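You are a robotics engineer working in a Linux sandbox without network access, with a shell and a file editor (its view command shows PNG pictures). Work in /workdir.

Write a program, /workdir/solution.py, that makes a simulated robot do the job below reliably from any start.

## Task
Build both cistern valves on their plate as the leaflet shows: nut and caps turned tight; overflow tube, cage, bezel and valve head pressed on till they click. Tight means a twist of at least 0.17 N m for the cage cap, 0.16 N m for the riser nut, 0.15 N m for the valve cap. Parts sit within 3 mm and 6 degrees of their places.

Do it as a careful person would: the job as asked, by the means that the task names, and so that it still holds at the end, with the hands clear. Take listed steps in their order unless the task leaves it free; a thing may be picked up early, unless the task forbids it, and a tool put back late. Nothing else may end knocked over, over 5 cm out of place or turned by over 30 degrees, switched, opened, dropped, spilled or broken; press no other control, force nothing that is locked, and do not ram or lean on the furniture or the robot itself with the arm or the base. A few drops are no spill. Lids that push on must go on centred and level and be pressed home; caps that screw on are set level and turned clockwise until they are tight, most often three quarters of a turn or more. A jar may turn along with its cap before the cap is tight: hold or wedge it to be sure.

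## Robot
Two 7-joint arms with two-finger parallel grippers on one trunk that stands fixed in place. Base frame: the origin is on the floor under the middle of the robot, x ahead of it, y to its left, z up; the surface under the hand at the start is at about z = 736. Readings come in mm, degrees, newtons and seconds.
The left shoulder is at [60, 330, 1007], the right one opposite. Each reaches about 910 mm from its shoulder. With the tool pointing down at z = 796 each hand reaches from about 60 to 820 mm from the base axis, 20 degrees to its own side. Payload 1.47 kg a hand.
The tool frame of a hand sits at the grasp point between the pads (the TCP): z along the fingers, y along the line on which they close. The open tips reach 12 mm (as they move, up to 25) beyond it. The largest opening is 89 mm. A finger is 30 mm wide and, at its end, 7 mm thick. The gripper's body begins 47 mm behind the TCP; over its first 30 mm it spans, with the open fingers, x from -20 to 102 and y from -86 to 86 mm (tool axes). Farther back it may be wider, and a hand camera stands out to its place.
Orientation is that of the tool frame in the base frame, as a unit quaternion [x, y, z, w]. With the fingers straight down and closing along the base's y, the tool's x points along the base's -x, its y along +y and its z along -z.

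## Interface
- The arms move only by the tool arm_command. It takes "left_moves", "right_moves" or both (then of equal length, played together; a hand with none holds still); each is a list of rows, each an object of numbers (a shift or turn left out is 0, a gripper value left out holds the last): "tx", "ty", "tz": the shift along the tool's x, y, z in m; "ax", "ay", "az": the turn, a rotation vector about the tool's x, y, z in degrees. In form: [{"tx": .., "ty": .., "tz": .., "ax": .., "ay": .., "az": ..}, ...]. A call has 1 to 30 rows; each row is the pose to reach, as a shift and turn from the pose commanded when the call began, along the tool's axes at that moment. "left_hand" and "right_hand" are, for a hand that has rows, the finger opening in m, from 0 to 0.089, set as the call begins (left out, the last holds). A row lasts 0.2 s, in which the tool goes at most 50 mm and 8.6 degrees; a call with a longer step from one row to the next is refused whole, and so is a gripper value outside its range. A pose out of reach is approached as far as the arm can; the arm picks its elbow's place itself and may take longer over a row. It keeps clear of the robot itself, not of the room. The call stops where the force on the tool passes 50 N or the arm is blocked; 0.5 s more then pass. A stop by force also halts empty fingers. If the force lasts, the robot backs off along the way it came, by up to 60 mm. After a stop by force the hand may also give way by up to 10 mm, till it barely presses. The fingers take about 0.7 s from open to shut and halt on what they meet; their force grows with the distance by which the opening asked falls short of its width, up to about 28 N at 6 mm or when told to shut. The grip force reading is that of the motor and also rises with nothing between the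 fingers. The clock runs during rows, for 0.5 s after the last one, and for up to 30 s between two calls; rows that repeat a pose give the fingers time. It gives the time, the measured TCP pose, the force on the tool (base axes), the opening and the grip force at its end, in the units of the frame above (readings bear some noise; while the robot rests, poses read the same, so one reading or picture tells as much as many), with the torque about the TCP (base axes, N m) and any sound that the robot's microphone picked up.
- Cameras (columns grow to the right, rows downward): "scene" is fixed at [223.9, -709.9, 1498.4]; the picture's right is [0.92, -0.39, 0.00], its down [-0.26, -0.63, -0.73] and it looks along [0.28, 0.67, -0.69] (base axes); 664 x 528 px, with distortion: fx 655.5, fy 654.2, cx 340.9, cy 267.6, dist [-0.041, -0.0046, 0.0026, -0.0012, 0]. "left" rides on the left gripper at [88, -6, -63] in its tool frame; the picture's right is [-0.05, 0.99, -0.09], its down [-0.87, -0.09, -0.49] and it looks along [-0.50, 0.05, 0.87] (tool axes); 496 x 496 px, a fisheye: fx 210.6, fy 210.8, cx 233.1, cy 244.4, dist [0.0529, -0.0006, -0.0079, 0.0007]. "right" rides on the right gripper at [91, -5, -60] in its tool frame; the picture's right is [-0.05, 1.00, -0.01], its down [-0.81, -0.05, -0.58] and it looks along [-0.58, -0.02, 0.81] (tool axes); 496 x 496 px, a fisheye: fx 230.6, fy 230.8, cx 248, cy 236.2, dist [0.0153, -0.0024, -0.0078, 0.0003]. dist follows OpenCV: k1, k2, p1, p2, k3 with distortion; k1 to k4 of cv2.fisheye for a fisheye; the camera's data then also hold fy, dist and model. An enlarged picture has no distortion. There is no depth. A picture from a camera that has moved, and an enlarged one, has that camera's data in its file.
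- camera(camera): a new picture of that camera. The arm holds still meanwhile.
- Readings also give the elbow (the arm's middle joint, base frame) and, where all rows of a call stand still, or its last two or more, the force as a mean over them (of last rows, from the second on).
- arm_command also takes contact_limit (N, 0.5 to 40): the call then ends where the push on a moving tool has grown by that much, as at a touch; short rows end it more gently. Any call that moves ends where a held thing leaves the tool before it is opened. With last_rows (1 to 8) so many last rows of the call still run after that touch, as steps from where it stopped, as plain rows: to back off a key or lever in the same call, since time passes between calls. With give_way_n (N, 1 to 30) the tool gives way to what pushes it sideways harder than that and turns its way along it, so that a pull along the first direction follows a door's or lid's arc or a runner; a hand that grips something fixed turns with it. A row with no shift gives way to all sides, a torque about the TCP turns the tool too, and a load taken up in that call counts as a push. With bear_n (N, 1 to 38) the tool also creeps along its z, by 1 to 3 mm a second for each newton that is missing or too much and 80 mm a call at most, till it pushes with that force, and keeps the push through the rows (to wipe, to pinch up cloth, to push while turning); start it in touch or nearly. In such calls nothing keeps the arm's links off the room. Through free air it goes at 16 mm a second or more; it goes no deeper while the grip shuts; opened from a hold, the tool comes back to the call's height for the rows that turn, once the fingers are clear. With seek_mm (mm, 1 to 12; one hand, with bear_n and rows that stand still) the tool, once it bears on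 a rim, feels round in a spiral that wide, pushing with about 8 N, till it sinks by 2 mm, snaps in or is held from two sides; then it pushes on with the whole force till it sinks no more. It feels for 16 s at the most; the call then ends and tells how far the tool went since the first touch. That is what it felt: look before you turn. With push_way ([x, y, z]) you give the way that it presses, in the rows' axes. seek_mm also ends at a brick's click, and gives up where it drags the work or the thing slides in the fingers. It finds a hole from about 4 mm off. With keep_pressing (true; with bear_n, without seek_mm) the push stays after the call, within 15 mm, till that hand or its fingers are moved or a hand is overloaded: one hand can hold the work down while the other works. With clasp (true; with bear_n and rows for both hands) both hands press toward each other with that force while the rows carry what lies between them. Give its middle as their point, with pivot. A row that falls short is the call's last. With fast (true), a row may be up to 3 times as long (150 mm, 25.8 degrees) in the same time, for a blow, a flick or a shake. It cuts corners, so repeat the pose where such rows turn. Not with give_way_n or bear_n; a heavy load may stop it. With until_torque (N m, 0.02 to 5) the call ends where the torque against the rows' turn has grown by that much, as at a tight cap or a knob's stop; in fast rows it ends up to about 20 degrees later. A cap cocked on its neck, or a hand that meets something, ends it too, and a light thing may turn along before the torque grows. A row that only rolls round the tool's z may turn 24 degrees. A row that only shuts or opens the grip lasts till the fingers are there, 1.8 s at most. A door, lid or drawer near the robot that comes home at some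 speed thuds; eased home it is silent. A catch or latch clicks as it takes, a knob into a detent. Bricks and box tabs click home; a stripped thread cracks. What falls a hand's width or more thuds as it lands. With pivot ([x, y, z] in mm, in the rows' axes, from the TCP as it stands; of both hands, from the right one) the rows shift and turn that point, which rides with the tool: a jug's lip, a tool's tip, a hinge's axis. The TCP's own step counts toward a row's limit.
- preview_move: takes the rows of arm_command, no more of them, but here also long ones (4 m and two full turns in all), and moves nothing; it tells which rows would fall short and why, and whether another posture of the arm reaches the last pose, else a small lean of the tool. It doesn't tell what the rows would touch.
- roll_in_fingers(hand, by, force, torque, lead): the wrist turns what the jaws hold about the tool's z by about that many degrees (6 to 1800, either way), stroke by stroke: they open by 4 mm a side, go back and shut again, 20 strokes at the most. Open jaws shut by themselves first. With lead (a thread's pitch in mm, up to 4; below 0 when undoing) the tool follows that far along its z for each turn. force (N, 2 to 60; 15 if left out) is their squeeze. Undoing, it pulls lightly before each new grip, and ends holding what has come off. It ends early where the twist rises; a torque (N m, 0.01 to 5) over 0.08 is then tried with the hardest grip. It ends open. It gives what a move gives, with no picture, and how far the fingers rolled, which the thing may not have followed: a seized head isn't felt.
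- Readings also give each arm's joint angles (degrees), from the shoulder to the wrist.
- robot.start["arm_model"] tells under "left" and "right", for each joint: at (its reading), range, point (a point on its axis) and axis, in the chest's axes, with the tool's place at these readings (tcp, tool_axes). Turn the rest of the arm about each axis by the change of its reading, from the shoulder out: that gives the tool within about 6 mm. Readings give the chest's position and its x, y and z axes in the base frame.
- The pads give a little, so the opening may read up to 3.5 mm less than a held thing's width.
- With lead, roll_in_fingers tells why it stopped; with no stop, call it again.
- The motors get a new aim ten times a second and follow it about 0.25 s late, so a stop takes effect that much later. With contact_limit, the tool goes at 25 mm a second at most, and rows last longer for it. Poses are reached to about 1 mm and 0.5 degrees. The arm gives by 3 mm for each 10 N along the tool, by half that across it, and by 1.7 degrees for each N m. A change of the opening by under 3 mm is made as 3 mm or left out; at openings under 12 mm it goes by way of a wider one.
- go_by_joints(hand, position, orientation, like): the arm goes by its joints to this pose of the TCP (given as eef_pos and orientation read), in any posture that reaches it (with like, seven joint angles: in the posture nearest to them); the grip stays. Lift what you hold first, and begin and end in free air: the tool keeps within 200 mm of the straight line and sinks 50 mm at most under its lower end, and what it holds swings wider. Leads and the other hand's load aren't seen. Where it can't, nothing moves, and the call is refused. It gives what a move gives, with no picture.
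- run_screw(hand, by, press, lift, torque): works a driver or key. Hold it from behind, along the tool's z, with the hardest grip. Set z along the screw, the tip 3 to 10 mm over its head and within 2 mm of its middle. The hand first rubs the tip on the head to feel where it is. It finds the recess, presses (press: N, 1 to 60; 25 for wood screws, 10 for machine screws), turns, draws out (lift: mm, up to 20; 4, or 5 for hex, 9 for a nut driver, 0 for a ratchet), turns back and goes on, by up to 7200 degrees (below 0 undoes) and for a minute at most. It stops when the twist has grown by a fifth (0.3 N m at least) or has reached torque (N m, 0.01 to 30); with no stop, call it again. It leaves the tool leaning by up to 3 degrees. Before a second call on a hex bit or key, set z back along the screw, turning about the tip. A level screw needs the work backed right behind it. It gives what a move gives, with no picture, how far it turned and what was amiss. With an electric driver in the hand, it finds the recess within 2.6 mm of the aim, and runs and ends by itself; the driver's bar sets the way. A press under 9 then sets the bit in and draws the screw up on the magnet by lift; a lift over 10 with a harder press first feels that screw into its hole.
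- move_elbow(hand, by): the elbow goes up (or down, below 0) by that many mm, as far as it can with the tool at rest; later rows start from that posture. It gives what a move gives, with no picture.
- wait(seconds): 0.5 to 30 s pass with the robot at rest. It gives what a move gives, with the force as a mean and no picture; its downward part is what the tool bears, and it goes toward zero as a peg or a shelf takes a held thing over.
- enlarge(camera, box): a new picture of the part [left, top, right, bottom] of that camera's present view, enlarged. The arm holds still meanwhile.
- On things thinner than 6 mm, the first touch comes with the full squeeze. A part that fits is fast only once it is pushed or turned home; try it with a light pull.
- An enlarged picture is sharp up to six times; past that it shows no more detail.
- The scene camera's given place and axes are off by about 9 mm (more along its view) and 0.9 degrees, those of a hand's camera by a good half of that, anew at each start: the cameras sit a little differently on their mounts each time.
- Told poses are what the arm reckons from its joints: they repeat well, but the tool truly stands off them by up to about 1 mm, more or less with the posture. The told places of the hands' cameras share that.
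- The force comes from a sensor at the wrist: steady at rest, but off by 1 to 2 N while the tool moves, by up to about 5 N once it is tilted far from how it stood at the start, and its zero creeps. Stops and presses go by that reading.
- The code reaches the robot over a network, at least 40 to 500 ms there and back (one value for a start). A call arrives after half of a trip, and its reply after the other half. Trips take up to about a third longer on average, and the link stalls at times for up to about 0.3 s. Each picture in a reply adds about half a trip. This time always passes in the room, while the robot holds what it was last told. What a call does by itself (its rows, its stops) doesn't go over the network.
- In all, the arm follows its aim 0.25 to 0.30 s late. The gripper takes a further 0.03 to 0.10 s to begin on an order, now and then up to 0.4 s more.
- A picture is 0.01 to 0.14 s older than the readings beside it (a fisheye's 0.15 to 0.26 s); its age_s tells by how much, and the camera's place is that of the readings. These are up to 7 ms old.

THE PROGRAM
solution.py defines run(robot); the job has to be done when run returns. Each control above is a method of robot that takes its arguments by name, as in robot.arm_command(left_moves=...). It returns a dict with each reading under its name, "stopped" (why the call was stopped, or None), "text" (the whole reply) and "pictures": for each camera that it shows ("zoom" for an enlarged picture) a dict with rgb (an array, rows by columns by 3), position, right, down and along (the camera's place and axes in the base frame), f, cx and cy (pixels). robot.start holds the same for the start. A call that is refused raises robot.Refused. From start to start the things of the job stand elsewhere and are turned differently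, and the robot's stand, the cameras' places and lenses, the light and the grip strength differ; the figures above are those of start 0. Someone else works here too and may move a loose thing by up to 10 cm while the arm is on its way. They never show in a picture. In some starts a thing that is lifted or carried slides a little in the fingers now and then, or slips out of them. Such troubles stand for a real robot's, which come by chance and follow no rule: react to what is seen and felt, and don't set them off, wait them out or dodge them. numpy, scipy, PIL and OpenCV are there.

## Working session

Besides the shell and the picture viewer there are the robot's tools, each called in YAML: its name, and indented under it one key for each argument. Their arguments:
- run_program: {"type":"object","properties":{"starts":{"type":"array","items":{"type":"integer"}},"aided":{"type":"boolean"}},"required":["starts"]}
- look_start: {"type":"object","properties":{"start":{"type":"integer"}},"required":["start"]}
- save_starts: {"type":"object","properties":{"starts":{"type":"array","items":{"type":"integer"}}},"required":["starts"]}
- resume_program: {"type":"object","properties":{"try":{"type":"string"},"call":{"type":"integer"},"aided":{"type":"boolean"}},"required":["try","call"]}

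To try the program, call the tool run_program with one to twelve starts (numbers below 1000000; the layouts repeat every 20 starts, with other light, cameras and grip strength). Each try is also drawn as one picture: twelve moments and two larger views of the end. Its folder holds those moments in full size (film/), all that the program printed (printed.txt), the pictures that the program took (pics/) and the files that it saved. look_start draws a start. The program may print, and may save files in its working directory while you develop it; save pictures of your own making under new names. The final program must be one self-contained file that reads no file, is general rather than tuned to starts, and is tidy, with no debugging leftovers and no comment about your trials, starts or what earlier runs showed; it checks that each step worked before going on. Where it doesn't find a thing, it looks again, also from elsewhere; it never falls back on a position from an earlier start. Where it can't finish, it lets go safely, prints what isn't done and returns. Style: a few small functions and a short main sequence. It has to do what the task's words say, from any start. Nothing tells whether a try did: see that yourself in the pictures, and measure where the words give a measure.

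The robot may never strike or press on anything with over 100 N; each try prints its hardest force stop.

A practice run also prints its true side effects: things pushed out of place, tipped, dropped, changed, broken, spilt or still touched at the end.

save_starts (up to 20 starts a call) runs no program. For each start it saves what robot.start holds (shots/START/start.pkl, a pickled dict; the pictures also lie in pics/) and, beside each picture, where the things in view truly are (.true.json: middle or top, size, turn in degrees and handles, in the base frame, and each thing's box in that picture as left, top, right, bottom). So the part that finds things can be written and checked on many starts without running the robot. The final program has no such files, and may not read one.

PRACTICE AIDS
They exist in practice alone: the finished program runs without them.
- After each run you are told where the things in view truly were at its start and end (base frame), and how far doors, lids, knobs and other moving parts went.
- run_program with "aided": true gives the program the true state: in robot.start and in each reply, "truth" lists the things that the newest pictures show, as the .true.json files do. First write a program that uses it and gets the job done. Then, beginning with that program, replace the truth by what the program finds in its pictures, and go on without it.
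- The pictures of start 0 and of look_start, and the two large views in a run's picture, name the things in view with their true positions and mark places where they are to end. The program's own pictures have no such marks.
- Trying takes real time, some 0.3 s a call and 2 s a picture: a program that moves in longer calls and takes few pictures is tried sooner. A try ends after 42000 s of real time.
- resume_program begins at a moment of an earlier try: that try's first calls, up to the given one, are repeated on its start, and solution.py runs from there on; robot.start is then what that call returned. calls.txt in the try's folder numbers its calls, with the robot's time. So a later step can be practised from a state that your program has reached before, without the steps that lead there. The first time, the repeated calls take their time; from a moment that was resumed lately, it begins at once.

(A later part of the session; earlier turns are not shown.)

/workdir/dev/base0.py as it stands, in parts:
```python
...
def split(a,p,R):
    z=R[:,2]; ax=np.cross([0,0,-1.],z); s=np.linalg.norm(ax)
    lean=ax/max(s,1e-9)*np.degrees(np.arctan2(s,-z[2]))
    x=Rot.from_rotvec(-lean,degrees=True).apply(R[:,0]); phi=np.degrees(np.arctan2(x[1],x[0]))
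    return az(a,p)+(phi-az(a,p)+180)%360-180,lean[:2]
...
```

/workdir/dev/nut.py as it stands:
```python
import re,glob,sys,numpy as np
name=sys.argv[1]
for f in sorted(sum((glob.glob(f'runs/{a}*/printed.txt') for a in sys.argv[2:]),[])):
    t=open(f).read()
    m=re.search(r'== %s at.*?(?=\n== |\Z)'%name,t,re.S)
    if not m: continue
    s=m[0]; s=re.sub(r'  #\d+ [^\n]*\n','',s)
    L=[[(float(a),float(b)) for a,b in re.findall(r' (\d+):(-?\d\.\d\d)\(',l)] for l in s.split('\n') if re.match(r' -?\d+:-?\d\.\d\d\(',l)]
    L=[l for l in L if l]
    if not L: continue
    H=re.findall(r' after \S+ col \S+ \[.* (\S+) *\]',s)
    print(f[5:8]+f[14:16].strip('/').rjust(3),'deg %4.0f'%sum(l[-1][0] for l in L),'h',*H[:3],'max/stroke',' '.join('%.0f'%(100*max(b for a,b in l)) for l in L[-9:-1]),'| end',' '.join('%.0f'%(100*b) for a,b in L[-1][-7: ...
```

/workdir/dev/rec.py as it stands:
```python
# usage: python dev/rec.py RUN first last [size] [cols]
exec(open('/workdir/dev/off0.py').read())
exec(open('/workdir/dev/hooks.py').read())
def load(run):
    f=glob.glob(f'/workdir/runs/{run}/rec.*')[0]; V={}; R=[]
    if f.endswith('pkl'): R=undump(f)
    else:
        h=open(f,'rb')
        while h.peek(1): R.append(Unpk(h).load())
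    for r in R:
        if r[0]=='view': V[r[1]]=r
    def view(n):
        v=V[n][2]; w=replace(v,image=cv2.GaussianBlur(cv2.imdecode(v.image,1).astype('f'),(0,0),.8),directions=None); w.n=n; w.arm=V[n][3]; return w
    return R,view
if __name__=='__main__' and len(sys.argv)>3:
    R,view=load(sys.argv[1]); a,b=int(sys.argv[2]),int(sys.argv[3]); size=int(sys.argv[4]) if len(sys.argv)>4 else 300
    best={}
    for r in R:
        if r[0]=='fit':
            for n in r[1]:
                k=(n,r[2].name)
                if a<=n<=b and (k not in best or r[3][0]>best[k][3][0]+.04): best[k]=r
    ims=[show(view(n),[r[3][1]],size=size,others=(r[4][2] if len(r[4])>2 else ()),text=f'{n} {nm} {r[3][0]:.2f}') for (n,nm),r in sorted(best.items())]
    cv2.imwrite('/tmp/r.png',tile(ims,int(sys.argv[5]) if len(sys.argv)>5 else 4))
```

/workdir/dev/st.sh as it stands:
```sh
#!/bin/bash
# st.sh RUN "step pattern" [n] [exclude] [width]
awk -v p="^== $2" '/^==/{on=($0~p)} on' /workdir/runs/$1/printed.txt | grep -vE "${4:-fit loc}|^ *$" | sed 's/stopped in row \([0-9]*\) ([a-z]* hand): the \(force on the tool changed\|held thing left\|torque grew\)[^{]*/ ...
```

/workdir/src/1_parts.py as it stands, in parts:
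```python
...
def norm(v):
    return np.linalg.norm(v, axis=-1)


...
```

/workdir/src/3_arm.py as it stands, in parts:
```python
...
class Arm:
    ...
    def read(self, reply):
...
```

resume_program:
  try: "072_start53"
  call: 128
  aided: true

```text
start 53: the program ran to its end; ended at 413 s after 155 calls; force stops 1, the hardest at 50 N; side effects: fill washer is still touched; picture: runs/073_start53/film.png
truly, at the start (base frame, mm): outlet seal middle [427.0, 210.0, 750.0], turned 156.0 degrees; half flush float middle [562.0, 496.0, 753.0], turned 74.0 degrees; float spacer middle [595.0, 549.0, 750.0], turned 18.0 degrees; full flush float middle [394.0, 396.0, 750.0], turned -87.0 degrees; ring button middle [448.0, -235.0, 752.0], turned -2.0 degrees; centre button middle [311.0, 474.0, 754.0], turned 88.0 degrees; cone washer middle [442.0, 18.0, 745.0], turned -168.0 degrees; grit filter middle [608.0, 220.0, 752.0], turned 37.0 degrees; riser pipe middle [590.0, -111.0, 786.0], turned -3.0 degrees; float stop middle [412.0, -104.0, 748.0], turned 103.0 degrees; fill float middle [499.0, -130.0, 761.0], turned -16.0 degrees; diaphragm middle [424.0, 324.0, 749.0], turned -123.0 degrees; overflow tube middle [672.0, 97.0, 758.0], turned 14.0 degrees; valve cage middle [715.0, 470.0, 774.0], turned 47.0 degrees; cage cap middle [667.0, -242.0, 753.0], turned 68.0 degrees; button bezel middle [536.0, 333.0, 755.0], turned 133.0 degrees
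truly, at the end (base frame, mm): outlet seal middle [427.0, 210.0, 750.0], turned 156.0 degrees; half flush float middle [562.0, 496.0, 753.0], turned 74.0 degrees; float spacer middle [595.0, 549.0, 750.0], turned 18.0 degrees; full flush float middle [394.0, 396.0, 750.0], turned -87.0 degrees; ring button middle [448.0, -235.0, 752.0], turned -2.0 degrees; centre button middle [311.0, 474.0, 754.0], turned 88.0 degrees; cone washer middle [445.0, 16.0, 745.0], turned -165.0 degrees; grit filter middle [608.0, 220.0, 752.0], turned 37.0 degrees; riser pipe middle [590.0, -111.0, 786.0], turned -3.0 degrees; float stop middle [412.0, -104.0, 748.0], turned 103.0 degrees; fill float middle [499.0, -130.0, 761.0], turned -16.0 degrees; diaphragm middle [424.0, 324.0, 749.0], turned -123.0 degrees; overflow tube middle [672.0, 97.0, 758.0], turned 14.0 degrees; valve cage middle [715.0, 470.0, 774.0], turned 47.0 degrees; cage cap middle [667.0, -242.0, 753.0], turned 68.0 degrees; button bezel middle [536.0, 333.0, 755.0], turned 133.0 degrees
```

```bash
cd /workdir && grep "RES\|Error\|Trouble" runs/073*/printed.txt | cut -c1-170 | head -40
```

```text
RES by 2.7 sq 3.9 3.9 F 2.0 tip 2.2 yaw -168 t0 30.0 0 29.0 0
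RES by 3.7 sq 3.5 3.5 F 2.1 tip 2.5 yaw -165 t0 29.0 0 29.0 0
RES by 4.7 sq 4.3 4.3 F 2.6 tip 2.2 yaw -165 t0 30.0 0 30.0 0
RES by 2.7 sq 2.8 1.6 F 1.5 tip 0.3 yaw -165 t0 28.0 0 0.0 0
RES by 3.7 sq 3.1 3.1 F 1.8 tip 0.9 yaw -162 t0 30.0 0 29.0 0
RES by 4.7 sq 4.3 4.3 F 2.3 tip 0.9 yaw -164 t0 30.0 0 29.0 0
RES by 2.7 sq 3.5 3.9 F 3.1 tip 2.6 yaw -165 t0 29.0 0 29.0 0
RES by 3.7 sq 4.7 4.7 F 3.0 tip 2.0 yaw -165 t0 30.0 0 30.0 0
RES by 4.7 sq 3.9 3.9 F 2.6 tip 2.4 yaw -165 t0 30.0 0 29.0 0
RES by 2.7 sq 1.6 1.6 F 2.2 tip 0.5 yaw -165 t0 28.0 0 28.0 0
RES by 3.7 sq 3.9 3.9 F 2.6 tip 0.9 yaw -165 t0 28.0 0 27.0 0
RES by 4.7 sq 4.3 4.3 F 2.2 tip 0.7 yaw -165 t0 30.0 0 30.0 0
RES by 2.7 sq 2.4 3.1 F 1.8 tip 2.7 yaw -165 t0 0.0 0 0.0 0
    raise Trouble(f"the {self.name} arm did not get where it should")
<run_path>.Trouble: the left arm did not get where it should
```

```bash
cd /workdir && grep -h "RES\|TRY" runs/064*/printed.txt | cut -c1-120; for r in 062 063; do grep -h "TRY\|close\|put_on\|TROUBLE\|TRUE" runs/$r*/printed.txt | cut -c1-100 | tr '\n' ';' | cut -c1-1500; echo; done
```

```text
TRY 3.3
RES 3.3 sq 2.0 (0, 0)  slid 1.3 [-0.1 -0.1  0.8] True
RES 3.3 sq 0.6 (0.7, 0)  slid 0.0 [-1.   0.9  1.2] True
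RES 3.3 sq 1.0 (-0.7, 0)  slid -0.3 [ 0.5  0.3 -0.1] True
RES 3.3 sq 1.0 (0, 0.7) touch slid -0.1 [-1.4  2.2  1.8] True
  close cone washer 31.0 5.5 -4.5;  close cone washer 31.0 2.2 -1.8;  close cone washer 31.0 5.5 -5.8;  close cone washer 31.0 2.2 -1.8;  close cone washer 31.0 5.5 -5.8;TROUBLE the cone washer is not where it was;TROUBLE no way to take the cone washer;TROUBLE no way to take the cone washer;TROUBLE no way to take the cone washer;TROUBLE no way to take the cone washer;

TRY 5.5;  close cone washer 31.0 5.5 -4.5; put_on cone washer [-0.34  0.02 28.78] low 28.533760872497623 rise 40.5; TRUE cone washer [509.0, -138.0, 778.0] yaw -177.0 tilt 0 levels [22.35 29.77]; TRUE cone washer [509.0, -138.0, 778.0] yaw -177.0 tilt 0 levels [22.35 29.77];  close cone washer 31.0 2.6 -0.2;  close cone washer 31.0 6.0 -0.2;TROUBLE the right arm was stopped on its way;TRY 5.5;  close cone washer 31.0 5.5 -4.2; put_on cone washer [-1.3   0.09 28.41] low 28.533760872497623 rise 40.5;TROUBLE the right arm did not get where it should;TRY 4;TROUBLE the cone washer is not where it was;TRY 4;TROUBLE the cone washer is not where it was;TRY 3.2;TROUBLE the cone washer is not where it was;TRY 3.2;TROUBLE the cone washer is not where it was;
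```

```bash
cd /workdir && dev/st.sh 072_start50 "cone washer" 200 "fit \[\|held\|press\|stock\|_hand'" 150 | grep -v "fit loc.*0\.[012]" | tail -50; python - <<'E'
exec(open('/workdir/dev/rec.py').read().split("if __name__")[0])
R,view=load('072_start50')
for r in R:
    if r[0]=='view' and r[4]:
        for x in r[4]:
            if x['name']=='cone washer':
                k=(x['centre'],x.get('tilt'))
                if k!=globals().get('last'): print(r[1],k)
                last=k
E
```

```text
At the cone washer: the cone washer is nowhere to be seen.
 fit [236] 0.28 inlet [459.47 -184.74 751.27] ax[0. -0.] s0.982
 after 0.54 col 5.8 [-0.14 0.63 -4.17] right cone washer hid 0.28
stock 19 level 740.2 scale 0.982 half flush float [367. -271. 752.]; full flush float [351. -52. 748.]; float spacer [401. 110. 748.]; centre button [
 grip right [383.23 -182.24 784.61] [2.19 -52.16 -34.79] w 28.3 22
 measure cone washer right 0.32 col 0.6 [-0.6 -7.39 -0.36]
At the cone washer: the cone washer is not where it was.
 fit [261] 0.54 inlet [459.16 -184.47 751.04] ax[0. -0.] s0.982
 after 0.32 col 6.2 [-0.32 0.19 -0.42] right cone washer hid 0.54
stock 18 level 740.2 scale 0.982 half flush float [367. -271. 752.]; full flush float [351. -52. 748.]; float spacer [401. 110. 748.]; centre button [
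 #292 untwist right [20.3 -5.2 -1.0 98.6 -0.1 86.2 0.0] None
stock 18 level 740.2 scale 0.982 half flush float [367. -271. 752.]; full flush float [351. -52. 748.]; float spacer [401. 110. 748.]; centre button [
stock 18 level 740.2 scale 0.982 half flush float [367. -271. 752.]; full flush float [351. -52. 748.]; float spacer [401. 110. 748.]; centre button [
stock 19 level 740.2 scale 0.982 half flush float [367. -271. 752.]; full flush float [351. -52. 748.]; float spacer [401. 110. 748.]; centre button [
 grip left [400.78 -181.55 780.79] [0.05 1.14 -128.8] w 28.3 22
 measure cone washer left 0.44 col 0.7 [-7.75 1.77 -6.32]
 #347 723s arm_ l {'contact_limit': 4} 15 [406.5 -190.8 770.4] F [0.6 -1.0 0.5] M [0.17 0.09 0.01] w 49.9 0.0 row15 force on the tool changed 
At the cone washer: something is in the way to the cone washer.
 fit [354] 0.32 inlet [459.27 -184.72 751.35] ax[0. -0.] s0.982
 after 0.56 col 6.4 [-0.3 0.74 -3.92] right cone washer hid 0.32
stock 18 level 740.2 scale 0.982 half flush float [367. -271. 752.]; full flush float [351. -52. 748.]; float spacer [401. 110. 748.]; centre button [
stock 18 level 740.2 scale 0.982 half flush float [367. -271. 752.]; full flush float [351. -52. 748.]; float spacer [401. 110. 748.]; centre button [
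stock 18 level 740.2 scale 0.982 half flush float [367. -271. 752.]; full flush float [351. -52. 748.]; float spacer [401. 110. 748.]; centre button [
stock 19 level 740.2 scale 0.982 half flush float [367. -271. 752.]; full flush float [351. -52. 748.]; float spacer [401. 110. 748.]; centre button [
 grip right [397. -188.75 790.33] [10.14 1.54 -28.26] w 28.3 22
 measure cone washer right 0.44 col 1.2 [-2.38 -0.09 4.24]
At the cone washer: the cone washer is not where it was.
 fit [435] 0.56 inlet [459.23 -184.49 751.04] ax[0. -0.] s0.982
 after 0.32 col 6.6 [-0.24 0.14 -0.42] right cone washer hid 0.56
stock 18 level 740.2 scale 0.982 half flush float [367. -271. 752.]; full flush float [351. -52. 748.]; float spacer [401. 110. 748.]; centre button [
stock 18 level 740.2 scale 0.982 half flush float [367. -271. 752.]; full flush float [351. -52. 748.]; float spacer [401. 110. 748.]; centre button [
stock 18 level 740.2 scale 0.982 half flush float [367. -271. 752.]; full flush float [351. -52. 748.]; float spacer [401. 110. 748.]; centre button [
stock 19 level 740.2 scale 0.982 half flush float [367. -271. 752.]; full flush float [351. -52. 748.]; float spacer [401. 110. 748.]; centre button [
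 grip right [399.55 -172.13 788.61] [-20.64 -11.62 -27.03] w 28.3 22
 measure cone washer right 0.44 col 1.7 [-8.5 0.06 0.42]
At the cone washer: the cone washer is not where it was.
 fit [516] 0.38 inlet [459.27 -184.55 751.06] ax[0. -0.] s0.982
 after 0.37 col 6.6 [-0.27 0.29 -4.19] right cone washer hid 0.38
stock 18 level 740.2 scale 0.982 half flush float [367. -271. 752.]; full flush float [351. -52. 748.]; float spacer [401. 110. 748.]; centre button [
stock 18 level 740.2 scale 0.982 half flush float [367. -271. 752.]; full flush float [351. -52. 748.]; float spacer [401. 110. 748.]; centre button [
stock 18 level 740.2 scale 0.982 half flush float [367. -271. 752.]; full flush float [351. -52. 748.]; float spacer [401. 110. 748.]; centre button [
stock 18 level 740.2 scale 0.982 half flush float [367. -271. 752.]; full flush float [351. -52. 748.]; float spacer [401. 110. 748.]; centre button [
At the cone washer: the cone washer is nowhere to be seen.
Traceback (most recent call last):
 File "solution.py" line 1743 in run
 install(arms,bench,step)
 ~~~~~~~^^^^^^^^^^^^^^^^^
 File "solution.py" line 1624 in install
 raise Trouble(f"the {step.name} could not be fitted")
<run_path>.Trouble: the cone washer could not be fitted
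7 ([427.0, 31.0, 738.0], 0)
148 ([426.0, 31.0, 768.0], 0)
151 ([378.0, -63.0, 747.0], 53)
```

```bash
cd /workdir && cat > dev/tr.py <<'E'
# python dev/tr.py RUN "name" [from] : true poses of a part as they change
exec(open('/workdir/dev/rec.py').read().split("if __name__")[0])
R,view=load(sys.argv[1]); last=None
for r in R:
    if r[0]=='view' and r[4] and r[1]>=int((sys.argv[3:] or [0])[0]):
        for x in r[4]:
            if x['name']==sys.argv[2]:
                k=(x['centre'],x.get('tilt'))
                if last is None or norm(np.array(k[0])-last[0])>1.9 or abs(k[1]-last[1])>2: print(r[1],k,x.get('yaw')); last=k
E
dev/st.sh 072_start49 "valve cage" 42 "fit \|press\|stock" 220; python dev/tr.py 072_start49 "valve cage"
```

```text
== valve cage at call 898 1252s
 grip left [610.89 574.61 779.46] [-41.88 -6.43 75.62] w 50.2 22
 fit loc [906 903] 0.68 valve cage [623.92 485.9 787.86] ax[-0.16 0.96 -0.22] s1.003 [-1.83 1.19 2.08]
 fit loc [906 903] 0.40 valve cage [623.68 486.26 782.27] ax[-0.16 0.98 -0.15] s1.003 [-2.2 2.28 0.53]
 fit loc [906 903] 0.44 valve cage [623.72 485.76 793.87] ax[-0.16 0.94 -0.29] s1.003 [-1.87 0.05 4.11]
 fit loc [906 903] 0.29 valve cage [623.96 487.35 776.91] ax[-0.16 0.98 -0.08] s1.003 [-1.99 3.83 -0.76]
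 fit loc [906 903] 0.39 valve cage [623.36 487.01 797.94] ax[-0.15 0.93 -0.33] s1.003 [-2.02 0.02 4.28]
 measure valve cage left 0.68 col 0.4 [-1.59 1.49 2.08]
 #917 1289s arm_ l {'left_hand': 0.0} 1 [608.3 575.7 786.8] F [-1.3 -0.6 -0.3] M [0.03 -0.12 0.17] w 49.9 27.5 
 close valve cage 50.2 -0.3
 fit loc [919] 0.75 valve cage [624.24 485.41 818.5] ax[-0.16 0.96 -0.22] s1.003 [0.24 -0.23 0.08]
 LOAD valve cage left 0.75 [0.19 -0.27 0.08]
 held [-72.01 0.2 56.73] [49.69 -0.17] [([-0.3 1.0 -3.4] 102)]
 spot [521.81 609.37 830.66] [38.69 -46.05 8.66]
 #924 1307s arm_ l {'contact_limit': 3} 22 [521.5 608.9 838.0] F [-1.1 -0.3 0.4] M [0.01 -0.1 -0.06] w 49.9 27.7 row16 force on the tool changed 
 grip left [531.49 617.23 835.09] [0. -0. -1.35] w 50.2 22
 fit loc [932 929] 0.71 valve cage [531.77 616.43 740.28] ax[0. 0.] s1.003 [0.28 -0.8 0.32]
 measure valve cage left 0.71 col 0.8 [0.85 -0.1 0.32]
 #935 1326s arm_ l {'left_hand': 0.0} 1 [531.8 616.7 841.1] F [-1.2 0.1 -0.7] M [-0.01 -0.18 0.01] w 49.6 27.4 
 close valve cage 50.2 -0.6
 #936 1328s arm_ l {} 3 [531.9 616.9 871.6] F [-1.0 -0.3 -0.4] M [0.07 -0.2 0.0] w 41.6 27.7 row3 held thing left 
At the valve cage: the left arm did not get where it should.
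 fit loc [937] 0.23 valve cage [531.52 616.66 766.34] ax[0.02 -0.16] s1.003 [-0.29 -0.18 -4.44]
 LOAD valve cage left 0.23 [0.04 -0.34 -4.44]
 held [-0.11 0. 95.14] [-0.03 0.] [([1.8 -0.2 25.6] 0)]
 spot [532.14 642.08 835.1] [-0.01 0.03 -3.81]
At the valve cage: the left arm did not get where it should.
 fit loc [940] 0.19 valve cage [535.26 644.74 770.43] ax[-0.61 -0.66] s1.003 [0.01 0.32 -0.06]
 LOAD valve cage left 0.19 [-0.28 0.14 -0.06]
 held [-0.11 0. 95.14] [-0.03 0.] [([1.6 0.1 25.3] 0)]
 spot [532.14 666.08 835.1] [-0.01 0.03 -5.79]
 #942 1334s arm_ l {} 3 [537.1 667.3 870.4] F [-1.5 -1.7 2.5] M [0.09 -0.13 0.02] w 42.2 27.6 stopped in row 3 (left hand): the force on the tool passed its limit at 51 
At the valve cage: the left arm did not get where it should.
 fit loc [943] 0.18 valve cage [537.59 667.38 769.81] ax[-0.29 -0.14] s1.003 [-0.88 -0.25 0.22]
 LOAD valve cage left 0.18 [-0.15 -0.9 0.22]
 held [-0.11 0. 95.14] [-0.03 0.] [([2.5 0.4 24.4] 0)]
 spot [532.14 666.08 835.1] [-0.01 0.03 -6.12]
At the valve cage: the left arm did not get where it should.
 fit loc [946] 0.24 valve cage [534.1 670.25 760.09] ax[-0.4 -0.54] s1.003 [-0.41 0.15 -10.1]
 LOAD valve cage left 0.24 [-0.31 -0.31 -10.1]
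 held [-0.11 0. 95.14] [-0.03 0.] [([1.9 0.7 25.0] 0)]
 spot [532.14 666.08 835.1] [-0.01 0.03 -6.01]
7 ([615.0, 542.0, 778.0], 102) 100.0
919 ([615.0, 541.0, 809.0], 102) 100.0
929 ([532.0, 617.0, 804.0], 0) -142.0
937 ([530.0, 617.0, 804.0], 0) -140.0
940 ([533.0, 644.0, 804.0], 0) -140.0
943 ([535.0, 667.0, 804.0], 0) -140.0
946 ([532.0, 669.0, 804.0], 0) -140.0
955 ([531.0, 667.0, 804.0], 0) -139.0
```

```bash
cd /workdir && dev/st.sh 072_start25 "diaphragm" 100 "fit \|stock\|contact" 200 | grep -v "press.*\[6"; python dev/tr.py 072_start25 "diaphragm";  dev/st.sh 072_start56 "diaphragm" 100 "fit \|stock" 200
```

```text
== diaphragm at call 1407 2290s
 grip right [371.38 -519.14 774.49] [-0. 0. 1.28] w 13.2 22
 fit loc [1415 1412] 0.80 diaphragm [370.08 -519.17 739.63] ax[0. -0.] s1.077 [-1.29 -0.03 0.53]
 measure diaphragm right 0.80 col 0.5 [0.64 -1.12 0.53]
 #1418 2315s arm_ r {'contact_limit': 3} 11 [367.9 -520.0 765.3] F [0.6 -0.8 1.2] M [0.07 0.11 0.0] w 53.5 0.4 row9 force on the tool changed 
 press #1420 [2. 755.75] 761.2:8(1) 761.2:2(1) drift [0.6 2.2]
 TOUCH diaphragm right -0.55 table -0.06
 #1425 2324s arm_ r {'right_hand': 0.0} 1 [366.9 -519.0 777.7] F [0.1 -1.0 0.4] M [0.14 0.03 0.0] w 12.8 28.2 
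 close diaphragm 13.2 -0.4
 fit loc [1427] 0.59 diaphragm [370.4 -519.65 770.24] ax[-0.05 -0.02] s1.077 [0.03 0.21 -0.14]
 LOAD diaphragm right 0.59 [-0.2 -0.08 -0.14]
 held [0.89 -0.2 34.76] [0.08 0.01] [([2.4 0.3 -3.6] 0)]
 fit loc [1433 1430] 0.71 valve head [509.35 -137.51 860.57] ax[-0. 0.] s1.077 [-0.23 0.16 0.59]
 measure valve head right 0.71 [-0.26 -0.11 0.59]
 fit loc [1434] 0.59 diaphragm [509.06 -137.13 910.92] ax[-0.06 0.1] s1.077 [-0.06 0.07 -0.12]
 LOAD diaphragm right 0.59 [-0.09 -0.01 -0.12]
 held [0.87 -0.29 34.88] [0.07 0.02] [([2.1 -0.1 -3.9] 0)]
 #1442 2346s arm_ r {'contact_limit': 3} 1 [506.8 -138.7 927.3] F [0.4 -1.3 0.5] M [0.19 0.06 0.0] w 0.0 22.7 row1 held thing left 
 lower #1442 [1. 10.23 10.23 0.] 12.3<0.4> 11.3<0.1> 11.4<0.1> 10.4<0.3> 9.4<0.2> 8.5<1.0> 7.2<0.4> end [0.06 0.45]
 #1443 2348s arm_ r {} 1 [507.0 -138.5 926.2] F [0.3 -0.8 0.8] M [0.14 0.04 0.0] w 0.0 22.1 row1 held thing left 
 #1450 2357s arm_ r {'contact_limit': 2} 6 [508.3 -137.7 926.2] F [0.3 -1.0 1.2] M [0.17 0.04 0.0] w 0.0 22.4 row6 force on the tool changed 
 #1456 2365s arm_ r {'contact_limit': 2} 6 [505.3 -140.5 926.2] F [0.2 -1.0 1.3] M [0.15 0.04 0.0] w 0.0 22.9 row6 force on the tool changed 
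 #1462 2374s arm_ r {'contact_limit': 2} 6 [506.6 -136.7 926.3] F [0.2 -0.9 1.4] M [0.15 0.02 0.0] w 0.0 22.4 row6 force on the tool changed 
 #1468 2382s arm_ r {'contact_limit': 2} 7 [507.7 -140.0 926.1] F [0.6 -1.1 1.5] M [0.17 0.09 0.0] w 0.0 23.4 row7 force on the tool changed 
 #1475 2392s arm_ r {'contact_limit': 2} 6 [504.8 -137.7 926.1] F [0.4 -1.2 1.2] M [0.2 0.05 0.0] w 0.0 22.8 row6 force on the tool changed 
 #1482 2401s arm_ r {'contact_limit': 2} 7 [507.3 -140.6 926.3] F [0.6 -1.1 1.4] M [0.19 0.09 0.0] w 0.0 22.5 row7 force on the tool changed 
 #1488 2410s arm_ r {'contact_limit': 2} 6 [509.8 -137.2 926.2] F [0.5 -1.4 1.5] M [0.19 0.11 0.0] w 0.0 21.8 row6 force on the tool changed 
 #1495 2420s arm_ r {'contact_limit': 2} 6 [503.3 -139.3 926.0] F [0.5 -1.3 0.9] M [0.19 0.06 0.0] w 0.0 21.4 row6 force on the tool changed 
 #1502 2430s arm_ r {'contact_limit': 2} 6 [506.7 -136.3 926.0] F [0.3 -0.9 1.5] M [0.15 0.07 0.0] w 0.0 23.5 row6 force on the tool changed 
 #1509 2440s arm_ r {'contact_limit': 2} 6 [506.8 -142.3 926.0] F [0.3 -1.0 1.1] M [0.17 0.07 0.0] w 0.0 22.8 row6 force on the tool changed 
 #1516 2450s arm_ r {'contact_limit': 2} 6 [504.3 -136.6 926.2] F [0.8 -1.0 1.6] M [0.14 0.1 -0.01] w 0.0 22.8 row6 force on the tool changed 
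 #1522 2459s arm_ r {'contact_limit': 2} 6 [510.1 -140.1 926.1] F [0.5 -1.2 1.5] M [0.2 0.06 0.0] w 0.0 22.5 row6 force on the tool changed 
 seek False [508.16 -139.06 925.6]
At the diaphragm: the diaphragm does not go on.
 fit loc [1529] 0.53 diaphragm [509. -138.06 886.57] ax[-0.05 -0.04] s1.077 [0.16 0.3 -4.14]
 LOAD diaphragm right 0.53 [-0.17 0.29 -4.14]
 held [1.15 -0.47 39.03] [0.05 0.04] [([-0.0 -0.1 0.8] 0)]
 spot [626.91 -318.65 778.16] [-0.03 -0.05 8.98]
 grip right [627.69 -318.06 774.53] [0. -0. -1.2] w 13.2 22
 fit loc [1540 1537] 0.04 diaphragm [627.61 -317.94 738.93] ax[0. 0.] s1.077 [-0.09 0.12 -0.21]
 measure diaphragm right 0.04 col 2.1 [-0.13 -0.08 -0.21]
At the diaphragm: the diaphragm is not where it was.
stock 4 level 739.1 scale 1.077 valve cap [373. -390. 749.]; centre button [736. 260. 753.]; button bezel [343. 240. 755.]; ring button [494. 261. 751.]
stock 4 level 739.1 scale 1.077 valve cap [373. -390. 749.]; centre button [736. 260. 753.]; button bezel [343. 240. 755.]; ring button [494. 261. 751.]
stock 4 level 739.1 scale 1.077 valve cap [373. -390. 749.]; centre button [736. 260. 753.]; button bezel [343. 240. 755.]; ring button [494. 261. 751.]
stock 4 level 739.1 scale 1.077 valve cap [373. -390. 749.]; centre button [736. 260. 753.]; button bezel [343. 240. 755.]; ring button [494. 261. 751.]
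At the diaphragm: the diaphragm is nowhere to be seen.
 fit loc [1611] 0.74 diaphragm [510.33 -137.82 881.57] ax[1.14 0.61] s1.077 [0.98 -0.32 0.32]
 fit [1611] 0.08 valve head [509.32 -137.52 860.59] ax[-0. 0.] s1.077
 after 0.74 col 0.7 [0.98 -0.32 0.32] right diaphragm hid 0.08
 TRUE diaphragm [509.0 -138.0 894.0] yaw -92.0 tilt 0 levels [125.44 141.22]
 fit loc [1612] 0.75 diaphragm [510.3 -137.93 881.56] ax[1.56 0.8] s1.077 [0.95 -0.42 0.31]
 fit [1612] 0.08 valve head [509.26 -137.5 860.6] ax[-0. 0.] s1.077
 after 0.75 col 0.9 [0.95 -0.42 0.31] right diaphragm hid 0.08
 TRUE diaphragm [509.0 -138.0 894.0] yaw -92.0 tilt 0 levels [125.44 141.22]
7 ([368.0, -520.0, 751.0], 0) -155.0
1427 ([368.0, -520.0, 782.0], 0) -155.0
1430 ([435.0, -185.0, 922.0], 0) -95.0
1433 ([507.0, -137.0, 923.0], 0) -95.0
1529 ([509.0, -138.0, 894.0], 0) -92.0
1756 ([507.0, -137.0, 894.0], 0) -87.0
== diaphragm at call 1185 1821s
 grip right [473.76 226.58 774.17] [-0. 0. -33.37] w 13.3 22
 fit loc [1191 1188] 0.79 diaphragm [475.22 226.08 739.48] ax[-0. 0.] s1.084 [1.46 -0.5 0.78]
 measure diaphragm right 0.79 col 0.3 [0.98 1.19 0.78]
 #1194 1844s arm_ r {'contact_limit': 3} 11 [475.5 226.2 759.4] F [0.5 -0.3 0.4] M [-0.02 0.1 -0.02] w 53.1 0.1 row10 force on the tool changed 
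 press #1196 [2. 755.56] 761.1:3(1) 761.2:1(1) drift [0.1 0.3]
 TOUCH diaphragm right -0.35 table 0.07
 #1203 1854s arm_ r {'right_hand': 0.0} 1 [475.3 225.1 772.7] F [0.3 -0.1 -0.3] M [0.03 0.05 -0.01] w 12.8 28.0 
 close diaphragm 13.3 -0.5
 fit loc [1205] 0.63 diaphragm [474.52 225.84 768.09] ax[-0.2 0.09] s1.084 [-0.62 0.09 -1.44]
 LOAD diaphragm right 0.63 [-0.3 -0.54 -1.44]
 held [-0.31 -0.3 36.82] [-0.06 -0.02] [([-0.5 -0.1 0.3] 0)]
 fit loc [1211 1208] 0.70 valve head [556.09 -165.25 860.81] ax[-0. 0.] s1.084 [-0.61 -0.21 0.17]
 measure valve head right 0.70 [-0.03 -0.65 0.17]
 fit loc [1212] 0.61 diaphragm [556.05 -165.04 911.72] ax[0.09 0.16] s1.084 [-0.03 0.04 0.03]
 LOAD diaphragm right 0.61 [-0.05 -0.01 0.03]
 held [-0.32 -0.35 36.79] [0.01 -0.03] [([-0.9 -0.0 -0.0] 0)]
 lower #1226 [-1. 10.3 10.3 0.] 13.1<1.0>0(1) 12.2<0.7> 11.1<0.6> 10.0<1.1>0(1) 8.6<0.4>0(1) 8.7<0.8> 7.9<0.6> 6.4<0.4> 2.6<0.6> 1.5<0.8> 0.5<0.8> -0.3<0.9>1(0) -0.5<0.8>2(1) end [0.74 0.36]
 put_on diaphragm [0.81 -0.1 -0.51] low -1.0 rise 10.3
 #1227 1884s arm_ r {'right_hand': 0.0218} 1 [557.0 -166.5 916.3] F [0.2 -0.1 -0.3] M [0.02 0.04 -0.01] w 22.1 0.1 stopped in row 1 (right hand): the force on the tool passed its limit at 50 
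 fit loc [1231] 0.76 diaphragm [556.23 -165.7 880.92] ax[0.73 0.69] s1.084 [0.13 -0.45 -0.71]
 fit [1231] 0.06 valve head [556.09 -165.27 860.82] ax[-0. 0.] s1.084
 after 0.76 col 0.6 [0.13 -0.45 -0.71] right diaphragm hid 0.06
 TRUE diaphragm [557.0 -166.0 889.0] yaw -32.0 tilt 0 levels [120.9 135.65]
```

```bash
cd /workdir && python dev/nut.py "riser nut" 072 | cut -c1-200; python dev/nut.py "cage cap" 072| cut -c1-200; python dev/nut.py "valve cap" 072| cut -c1-200; dev/st.sh 072_start48 "button bezel" 100 "fit \|stock\|contact\|held" 260; dev/st.sh 072_start56 "button bezel" 100 "fit \|stock\|contact\|held" 260 | tail -22
```

```text
072 25 deg 2622 h 15.71 2.82 max/stroke 10 8 10 7 3 4 10 6 | end 7 4 1 -21 24 34 57
072 40 deg 2054 h 10.82 0.23 max/stroke 3 7 11 7 10 10 12 16 | end 6 10 14 37
072 41 deg 1856 h 10.95 1.55 max/stroke 6 4 4 9 7 7 5 6 | end 11 6 33 36 29 59
072 42 deg 2120 h 13.45 1.57 max/stroke 10 14 15 12 9 14 14 24 | end -20 32 31 62
072 43 deg 2330 h 15.54 1. max/stroke 9 12 10 6 10 9 9 6 | end 1 4 3 4 3 1 51
072 46 deg 1846 h 11.01 0.86 max/stroke 15 12 10 15 11 14 7 8 | end 21 22 27 32 34 36 60
072 48 deg 3853 h 15.31 5.33 5.28 max/stroke 2 7 -0 7 2 11 14 7 | end 0 5 10 36
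072 49 deg 1946 h 11.28 0.92 max/stroke 6 6 11 14 12 12 10 9 | end 5 -0 6 9 9 3 55
072 56 deg 2030 h 12.68 0.63 max/stroke 10 13 12 10 10 9 10 13 | end 7 11 57
072 59 deg 2424 h 13.2 1.21 max/stroke 3 3 4 5 5 4 5 2 | end 28 31 33 32 32 35 36
072 25 deg  603 h 3.38 2.04 1.91 max/stroke 4 6 5 | end 26 27 30 32 32 32 44
072 40 deg  739 h 3.54 0.09 max/stroke 5 5 2 21 | end 27 28 31 32 31 34 48
072 41 deg  695 h 3.21 0.61 max/stroke 5 6 6 | end 30 33 33 34 35 -11 68
072 42 deg  643 h 3.79 0.14 max/stroke 4 5 5 | end 24 27 30 33 32 31 55
072 43 deg  612 h 3.11 2.65 2.62 max/stroke 4 6 5 | end 25 26 31 32 31 33 51
072 46 deg  879 h 5.26 -0.28 max/stroke 5 6 6 4 | end 28 32 30 32 30 -6 77
072 48 deg  788 h 4.48 -0.55 max/stroke 4 4 3 5 | end 30 30 32 32 33 -7 75
072 56 deg  615 h 3.79 -0.69 max/stroke 4 5 4 | end 27 29 31 32 32 32 55
072 59 deg  860 h 3.96 2.18 2.19 max/stroke 6 6 6 5 | end 25 27 28 31 33 32 51
072 25 deg  624 h 4.72 1.99 max/stroke 4 3 4 3 2 4 4 4 | end 3 2 -2 2 3 29 44
072 40 deg  838 h 4.76 0.58 max/stroke 4 4 4 4 4 4 20 5 | end 2 -3 2 6 45
072 41 deg  701 h 4.7 0.71 max/stroke 3 2 1 2 2 2 3 4 | end 25 23 25 33 23 22 36
072 42 deg  648 h 4.57 0.92 max/stroke 4 5 4 4 3 5 22 | end 25 28 26 28 29 27 38
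072 43 deg  613 h 4.78 2.12 max/stroke 3 5 2 4 3 3 4 | end 23 25 27 27 27 7 57
072 46 deg  880 h 5.64 2.63 max/stroke 6 4 4 5 5 5 5 4 | end 25 27 30 27 24 29 53
072 48 deg  788 h 4.5 0.38 max/stroke 4 4 5 5 4 5 3 4 | end 21 24 26 28 28 27 35
072 56 deg  633 h 4.67 1.78 max/stroke 12 12 9 5 10 7 3 | end 1 -6 -0 2 28 29 47
072 59 deg  864 h 5.27 0.92 max/stroke 3 3 3 3 3 3 3 2 | end -3 13 43
== button bezel at call 1451 2425s
 grip left [722.51 105.82 775.51] [-0. 0. -141.31] w 50.9 22
 fit loc [1457 1454] 0.74 button bezel [722.67 105.82 739.15] ax[0. 0.] s1.071 [0.16 -0.01 -0.27]
 measure button bezel left 0.74 col 0.3 [-0.07 -0.15 -0.27]
 #1460 2448s arm_ l {'contact_limit': 3} 11 [722.2 105.9 756.4] F [0.3 0.0 -1.3] M [-0.01 0.02 -0.02] w 72.3 0.1 row9 force on the tool changed 
 press #1462 [2. 750.83] 757.0:1(1) 757.0:-1(0) drift [0. 0.]
 TOUCH button bezel left 0.14 table 0.08
 #1464 2454s arm_ l {'left_hand': 0.0} 1 [723.1 105.4 774.6] F [-0.2 0.2 -2.2] M [-0.04 -0.02 -0.01] w 50.6 27.8 
 close button bezel 50.9 -0.3
 fit loc [1466] 0.59 button bezel [722.64 105.04 769.16] ax[-0.12 -0.] s1.071 [0.25 -0.28 -0.44]
 LOAD button bezel left 0.59 [-0.35 -0.14 -0.44]
 held [-0.12 -0.34 36.31] [0.49 -0.13] [([0.6 0.0 0.5] 0)]
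 fit loc [1472 1469] 0.78 cage cap [542.22 144.43 874.14] ax[0. 0.] s1.071 [0.23 -0.04 0.4]
 measure cage cap left 0.78 [-0.06 0.23 0.4]
 fit loc [1473] 0.75 button bezel [542.21 144.29 919.43] ax[-0.08 0.09] s1.071 [-0.06 -0.35 -0.23]
 LOAD button bezel left 0.75 [0.35 0.08 -0.23]
 held [-0.03 0. 36.54] [0.53 -0.31] [([-0.8 0.3 -0.2] 0)]
 lower #1490 [-4. 9.47 9.47 2.5] 12.4<0.5> 11.4<0.4> 10.0<0.5> 8.8<0.3> 7.8<0.5> 7.8<0.3> 6.5<0.5> 5.2<0.5>0(1) 4.1<0.6> 4.3<0.5>1(2) 3.4<0.6>0(1) 2.3<1.2>0(1) 0.8<0.1>0(1) 0.3<0.0>0(1) 0.0<0.0>2(0) 0.0<0.1>3(0) end [-0.06 0.01]
 press #1501 [28. 922.84] 926.8:4(2) 926.8:6(1) 926.7:9(2) 926.7:12(4) 926.7:14(4) 926.7:17(4) 926.5:19(4) 924.7:19(3) 924.1:20(2) 923.0:20(1) 923.7:1(1) drift [0. -0.6]
 put_on button bezel [0.01 -0.57 -3.18] low -4.0 rise 9.5
 fit loc [1504] 0.81 button bezel [542.05 144.35 890.36] ax[-0.03 -0.05] s1.071 [-0.17 -0.08 0.06]
 fit [1504] 0.17 cage cap [542.1 144.45 874.27] ax[0. 0.] s1.071
 after 0.81 col 0.2 [-0.17 -0.08 0.06] left button bezel hid 0.17
 TRUE button bezel [542.0 144.0 906.0] yaw -25.0 tilt 0 levels [130.85 159.8]
 lower #1514 [-6.5 0. -2.5] 2.4<0.6> 1.2<0.4> 0.4<1.1> -0.6<0.6> -1.6<0.8> -1.8<0.4> -2.2<0.1>2(0) -2.0<0.5>4(1) end [0.5 -0.08]
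 #1517 2524s arm_ l {} 1 [542.6 144.6 943.9] F [-2.3 0.8 9.7] M [0.02 0.17 -0.01] w 42.2 1.7 {'heard': 'pop'}
 press #1518 [46. 940.83] 945.3:4(1) 945.2:7(1) 944.5:10(2)pop 945.2:1(1) drift [0.1 -0.7]
 #1520 2529s arm_ l {'left_hand': 0.0609} 1 [542.4 144.0 947.6] F [-0.3 0.2 -2.2] M [-0.04 -0.02 -0.01] w 61.1 0.0 
 #1524 untwist left [29.3 -4.8 -7.5 97.4 -0.8 87.3 0.7] None
 #1528 2550s arm_ l {'left_hand': 0.0555} 1 [533.9 147.3 827.5] F [-0.5 0.1 -1.9] M [-0.15 -0.28 -0.08] w 55.0 0.0 
 #1529 2551s arm_ l {'left_hand': 0.0525} 1 [534.0 147.4 827.6] F [-0.3 0.2 -1.5] M [-0.16 -0.26 -0.09] w 53.1 3.2 
 #1530 2553s arm_ l {'left_hand': 0.0} 1 [533.9 147.4 827.6] F [-0.4 0.1 -1.3] M [-0.14 -0.29 -0.08] w 53.1 26.8 
 #1535 2558s arm_ l {} 1 [533.3 147.2 827.7] F [-4.2 1.9 14.5] M [-0.07 -0.19 -0.11] w 53.1 26.2 {'heard': 'snap'}
 press #1536 [36. 821.36] 828.2:2(3) 828.2:6(4) 828.1:9(4) 828.1:13(4) 828.3:14(5)snap 828.4:-1(2) drift [-0.8 0.1]
 #1537 2561s arm_ l {'left_hand': 0.0675} 1 [533.6 146.7 827.8] F [-0.5 0.1 -1.6] M [-0.14 -0.24 -0.09] w 67.5 0.0 
 lower #1550 [-6.5 0. -2.5] 2.2<0.1> 1.2<0.2> 1.3<0.2> 0.1<0.3> -0.8<0.7> -1.9<0.6> -2.2<0.2>1(1) -2.3<0.2>4(1) end [0.08 -0.21]
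 #1556 2589s arm_ l {} 1 [542.7 144.3 943.5] F [-2.7 0.2 16.4] M [-0.01 0.19 -0.02] w 42.9 0.1 {'heard': 'pop'}
 press #1557 [46. 940.83] 945.0:5(2) 945.0:6(1) 945.0:9(2) 944.9:12(2) 944.8:14(3) 944.1:16(3)pop 945.5:2(0) drift [0.4 0.]
 #1558 2593s arm_ l {'contact_limit': 8} 3 [542.3 144.6 946.9] F [-0.2 0.3 -2.0] M [-0.05 -0.01 -0.02] w 40.6 0.0 row3 held thing left 
 #1560 2595s arm_ l {'left_hand': 0.0609} 1 [542.4 144.7 948.2] F [-0.4 0.2 -1.9] M [-0.03 -0.03 -0.01] w 60.8 0.0 
 #1564 untwist left [11.4 -4.6 9.0 97.1 0.9 87.7 -1.0] None
 #1568 2615s arm_ l {'left_hand': 0.0555} 1 [535.2 147.1 828.2] F [-0.7 0.1 -1.7] M [-0.13 -0.27 -0.08] w 56.0 0.1 
 #1569 2617s arm_ l {'left_hand': 0.0525} 1 [535.1 147.2 827.7] F [-0.7 -0.1 -2.7] M [-0.15 -0.24 -0.09] w 53.8 1.2 
 #1570 2618s arm_ l {'left_hand': 0.0} 1 [535.0 147.1 827.6] F [-0.6 0.1 -1.7] M [-0.15 -0.24 -0.1] w 53.8 26.1 
 #1578 2627s arm_ l {} 1 [534.6 146.9 825.1] F [-2.9 0.8 20.0] M [-0.12 -0.18 -0.13] w 53.8 27.0 {'heard': 'snap'}
 press #1579 [36. 821.36] 827.6:-2(0) 827.4:2(1) 827.2:6(3) 827.1:9(3) 826.8:13(3) 826.7:16(3) 826.3:18(5) 825.7:20(3)snap 825.8:-2(0) drift [-0.1 -0.3]
 #1580 2630s arm_ l {'left_hand': 0.0675} 1 [534.9 146.8 825.3] F [-0.5 0.3 -1.8] M [-0.15 -0.26 -0.11] w 67.5 0.1 
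 lower #1593 [-6.5 0. -2.5] 2.7<0.5> 1.9<0.6> 0.9<0.7> -0.2<1.1> -1.2<0.8> -1.9<0.6> -2.0<0.2>2(1) -2.1<0.1>4(1) end [0.13 -0.02]
 #1598 2658s arm_ l {} 1 [541.8 144.3 944.5] F [-3.4 1.3 15.8] M [0.12 0.25 -0.02] w 38.4 3.4 {'heard': 'pop'}
 press #1599 [46. 940.83] 945.3:4(1) 945.2:6(1) 945.0:9(1) 944.9:12(2) 945.1:16(4)pop 945.7:-1(1) drift [-0.9 0.2]
 #1600 2660s arm_ l {'contact_limit': 8} 3 [541.5 144.2 947.3] F [-0.5 0.3 -1.9] M [-0.06 -0.06 -0.01] w 40.3 0.0 row3 held thing left 
 #1602 2663s arm_ l {'left_hand': 0.0609} 1 [541.5 144.3 948.4] F [-0.4 0.2 -2.1] M [-0.04 -0.04 -0.01] w 61.1 0.0 
 #1606 untwist left [18.8 -4.6 2.3 97.2 0.1 87.4 -0.1] None
 #1615 2689s arm_ l {'left_hand': 0.0555} 1 [534.6 146.9 828.0] F [-0.5 0.4 -1.8] M [-0.17 -0.28 -0.13] w 55.0 0.1 
 #1616 2691s arm_ l {'left_hand': 0.0525} 1 [534.6 146.8 828.1] F [-0.4 0.1 -1.8] M [-0.15 -0.28 -0.13] w 53.8 3.3 
 #1617 2693s arm_ l {'left_hand': 0.0} 1 [534.5 146.8 828.2] F [-0.1 0.2 -1.8] M [-0.17 -0.28 -0.13] w 53.8 25.7 
 #1622 2698s arm_ l {} 1 [534.3 146.9 828.0] F [-3.3 0.9 15.1] M [-0.13 -0.16 -0.12] w 53.8 26.5 {'heard': 'snap'}
 press #1623 [36. 821.36] 828.7:1(1) 828.7:4(1) 828.6:9(2) 828.6:13(3) 828.6:15(3)snap 828.5:-2(0) drift [-0.2 0.3]
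 #1624 2701s arm_ l {'left_hand': 0.0675} 1 [534.3 147.1 827.9] F [-0.3 0.3 -1.6] M [-0.15 -0.24 -0.12] w 67.5 0.0 
A click is missing at the button bezel.
 lower #1269 [-4. 9.6 9.6 2.5] 3.6<0.1>1(1) 1.9<0.4>0(2) end [-0.28 0.29]
 press #1284 [28. 924.69] 929.3:-0(3) 929.2:2(2) 929.1:4(3) 929.1:7(5) 929.1:9(3) 929.0:12(4) 929.0:13(2) 928.9:16(3) 928.9:17(4) 928.8:19(3) 928.0:21(3) 927.6:23(3) 927.5:25(2) 927.6:27(2) 928.7:0(1) drift [0.4 -0.3]
 put_on button bezel [-0. -0.67 0.03] low -4.0 rise 9.6
 fit loc [1287] 0.77 button bezel [569.95 -30.3 893.11] ax[0.76 -0.22] s1.084 [-0.49 0.44 0.55]
 fit [1287] 0.17 cage cap [570.42 -30.92 876.22] ax[0. 0.] s1.084
 after 0.77 col 0.3 [-0.49 0.44 0.55] left button bezel hid 0.17
 TRUE button bezel [570.0 -31.0 907.0] yaw 45.0 tilt 0 levels [130.12 158.71]
 lower #1298 [-6.5 0. -2.5] 2.3<0.7> 2.5<0.3> 1.3<0.6> 0.2<0.6> -1.1<0.6> -2.1<0.5> -2.2<0.2>1(1) -2.2<0.2>2(1) -2.3<0.1>4(1) end [0.12 0.08]
 #1301 1986s arm_ l {} 1 [570.2 -31.1 945.3] F [-2.0 1.4 13.3] M [0.15 0.33 -0.01] w 41.2 7.7 {'heard': 'pop'}
 press #1302 [46. 943.42] 947.6:6(1) 947.4:8(1) 947.1:13(2)pop 948.6:3(1) drift [0.1 -0.4]
 #1304 1990s arm_ l {'left_hand': 0.0615} 1 [570.3 -31.7 949.5] F [0.4 0.0 -0.6] M [0.03 0.06 -0.01] w 61.5 0.0 
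 #1309 2003s arm_ l {'left_hand': 0.0562} 1 [562.9 -27.9 828.1] F [0.6 0.7 -0.3] M [-0.04 0.03 -0.08] w 55.6 0.0 
 #1310 2004s arm_ l {'left_hand': 0.0532} 1 [562.8 -28.0 828.2] F [0.4 0.6 -0.1] M [-0.04 0.05 -0.11] w 53.5 1.8 
 #1311 2005s arm_ l {'left_hand': 0.0} 1 [562.7 -28.0 828.2] F [0.4 0.7 -0.2] M [-0.04 0.04 -0.1] w 53.5 26.2 
 #1320 2014s arm_ l {} 1 [561.9 -28.2 826.4] F [-4.4 3.5 24.3] M [0.02 -0.11 -0.08] w 53.1 26.7 {'heard': 'snap'}
 press #1321 [36. 822.68] 829.9:3(1) 829.9:6(1) 829.9:9(2) 829.8:12(3) 829.7:14(3) 829.6:18(4) 829.5:20(4) 829.4:22(3) 828.2:24(6)snap 828.4:0(1) drift [-0.4 -0.3]
 #1322 2017s arm_ l {'left_hand': 0.0682} 1 [561.8 -27.8 826.7] F [0.8 0.5 -0.4] M [-0.03 0.05 -0.07] w 68.9 0.0 
 lower #1337 [-6.5 0. -2.5] 2.6<0.1> 1.6<0.3> 0.6<0.2> -0.8<0.9> -1.5<0.3> -2.3<0.8>1(0) -2.4<0.1>2(1) -2.5<0.0>4(0) end [-0.03 -0.02]
 #1347 2053s arm_ r {} 1 [568.5 -32.0 944.6] F [-5.3 -3.6 27.1] M [-0.2 0.52 0.0] w 39.7 5.4 {'heard': 'snap'}
 press #1348 [46. 943.42] 947.3:5(1) 947.3:8(2) 947.2:10(1) 947.1:12(2) 947.0:15(2) 946.7:19(5) 947.2:21(6) 947.1:23(6) 947.2:25(5) 946.4:27(6)snap 946.8:2(0) drift [-1.6 -0.8]
 #1349 2056s arm_ r {'contact_limit': 8} 3 [568.8 -32.2 947.0] F [0.4 -0.2 -0.3] M [0.04 0.06 -0.01] w 41.6 0.1 row3 held thing left 
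 #1351 2058s arm_ r {'right_hand': 0.0615} 1 [568.7 -31.5 948.0] F [0.5 -0.4 -0.3] M [0.07 0.08 -0.01] w 61.5 0.0 
```

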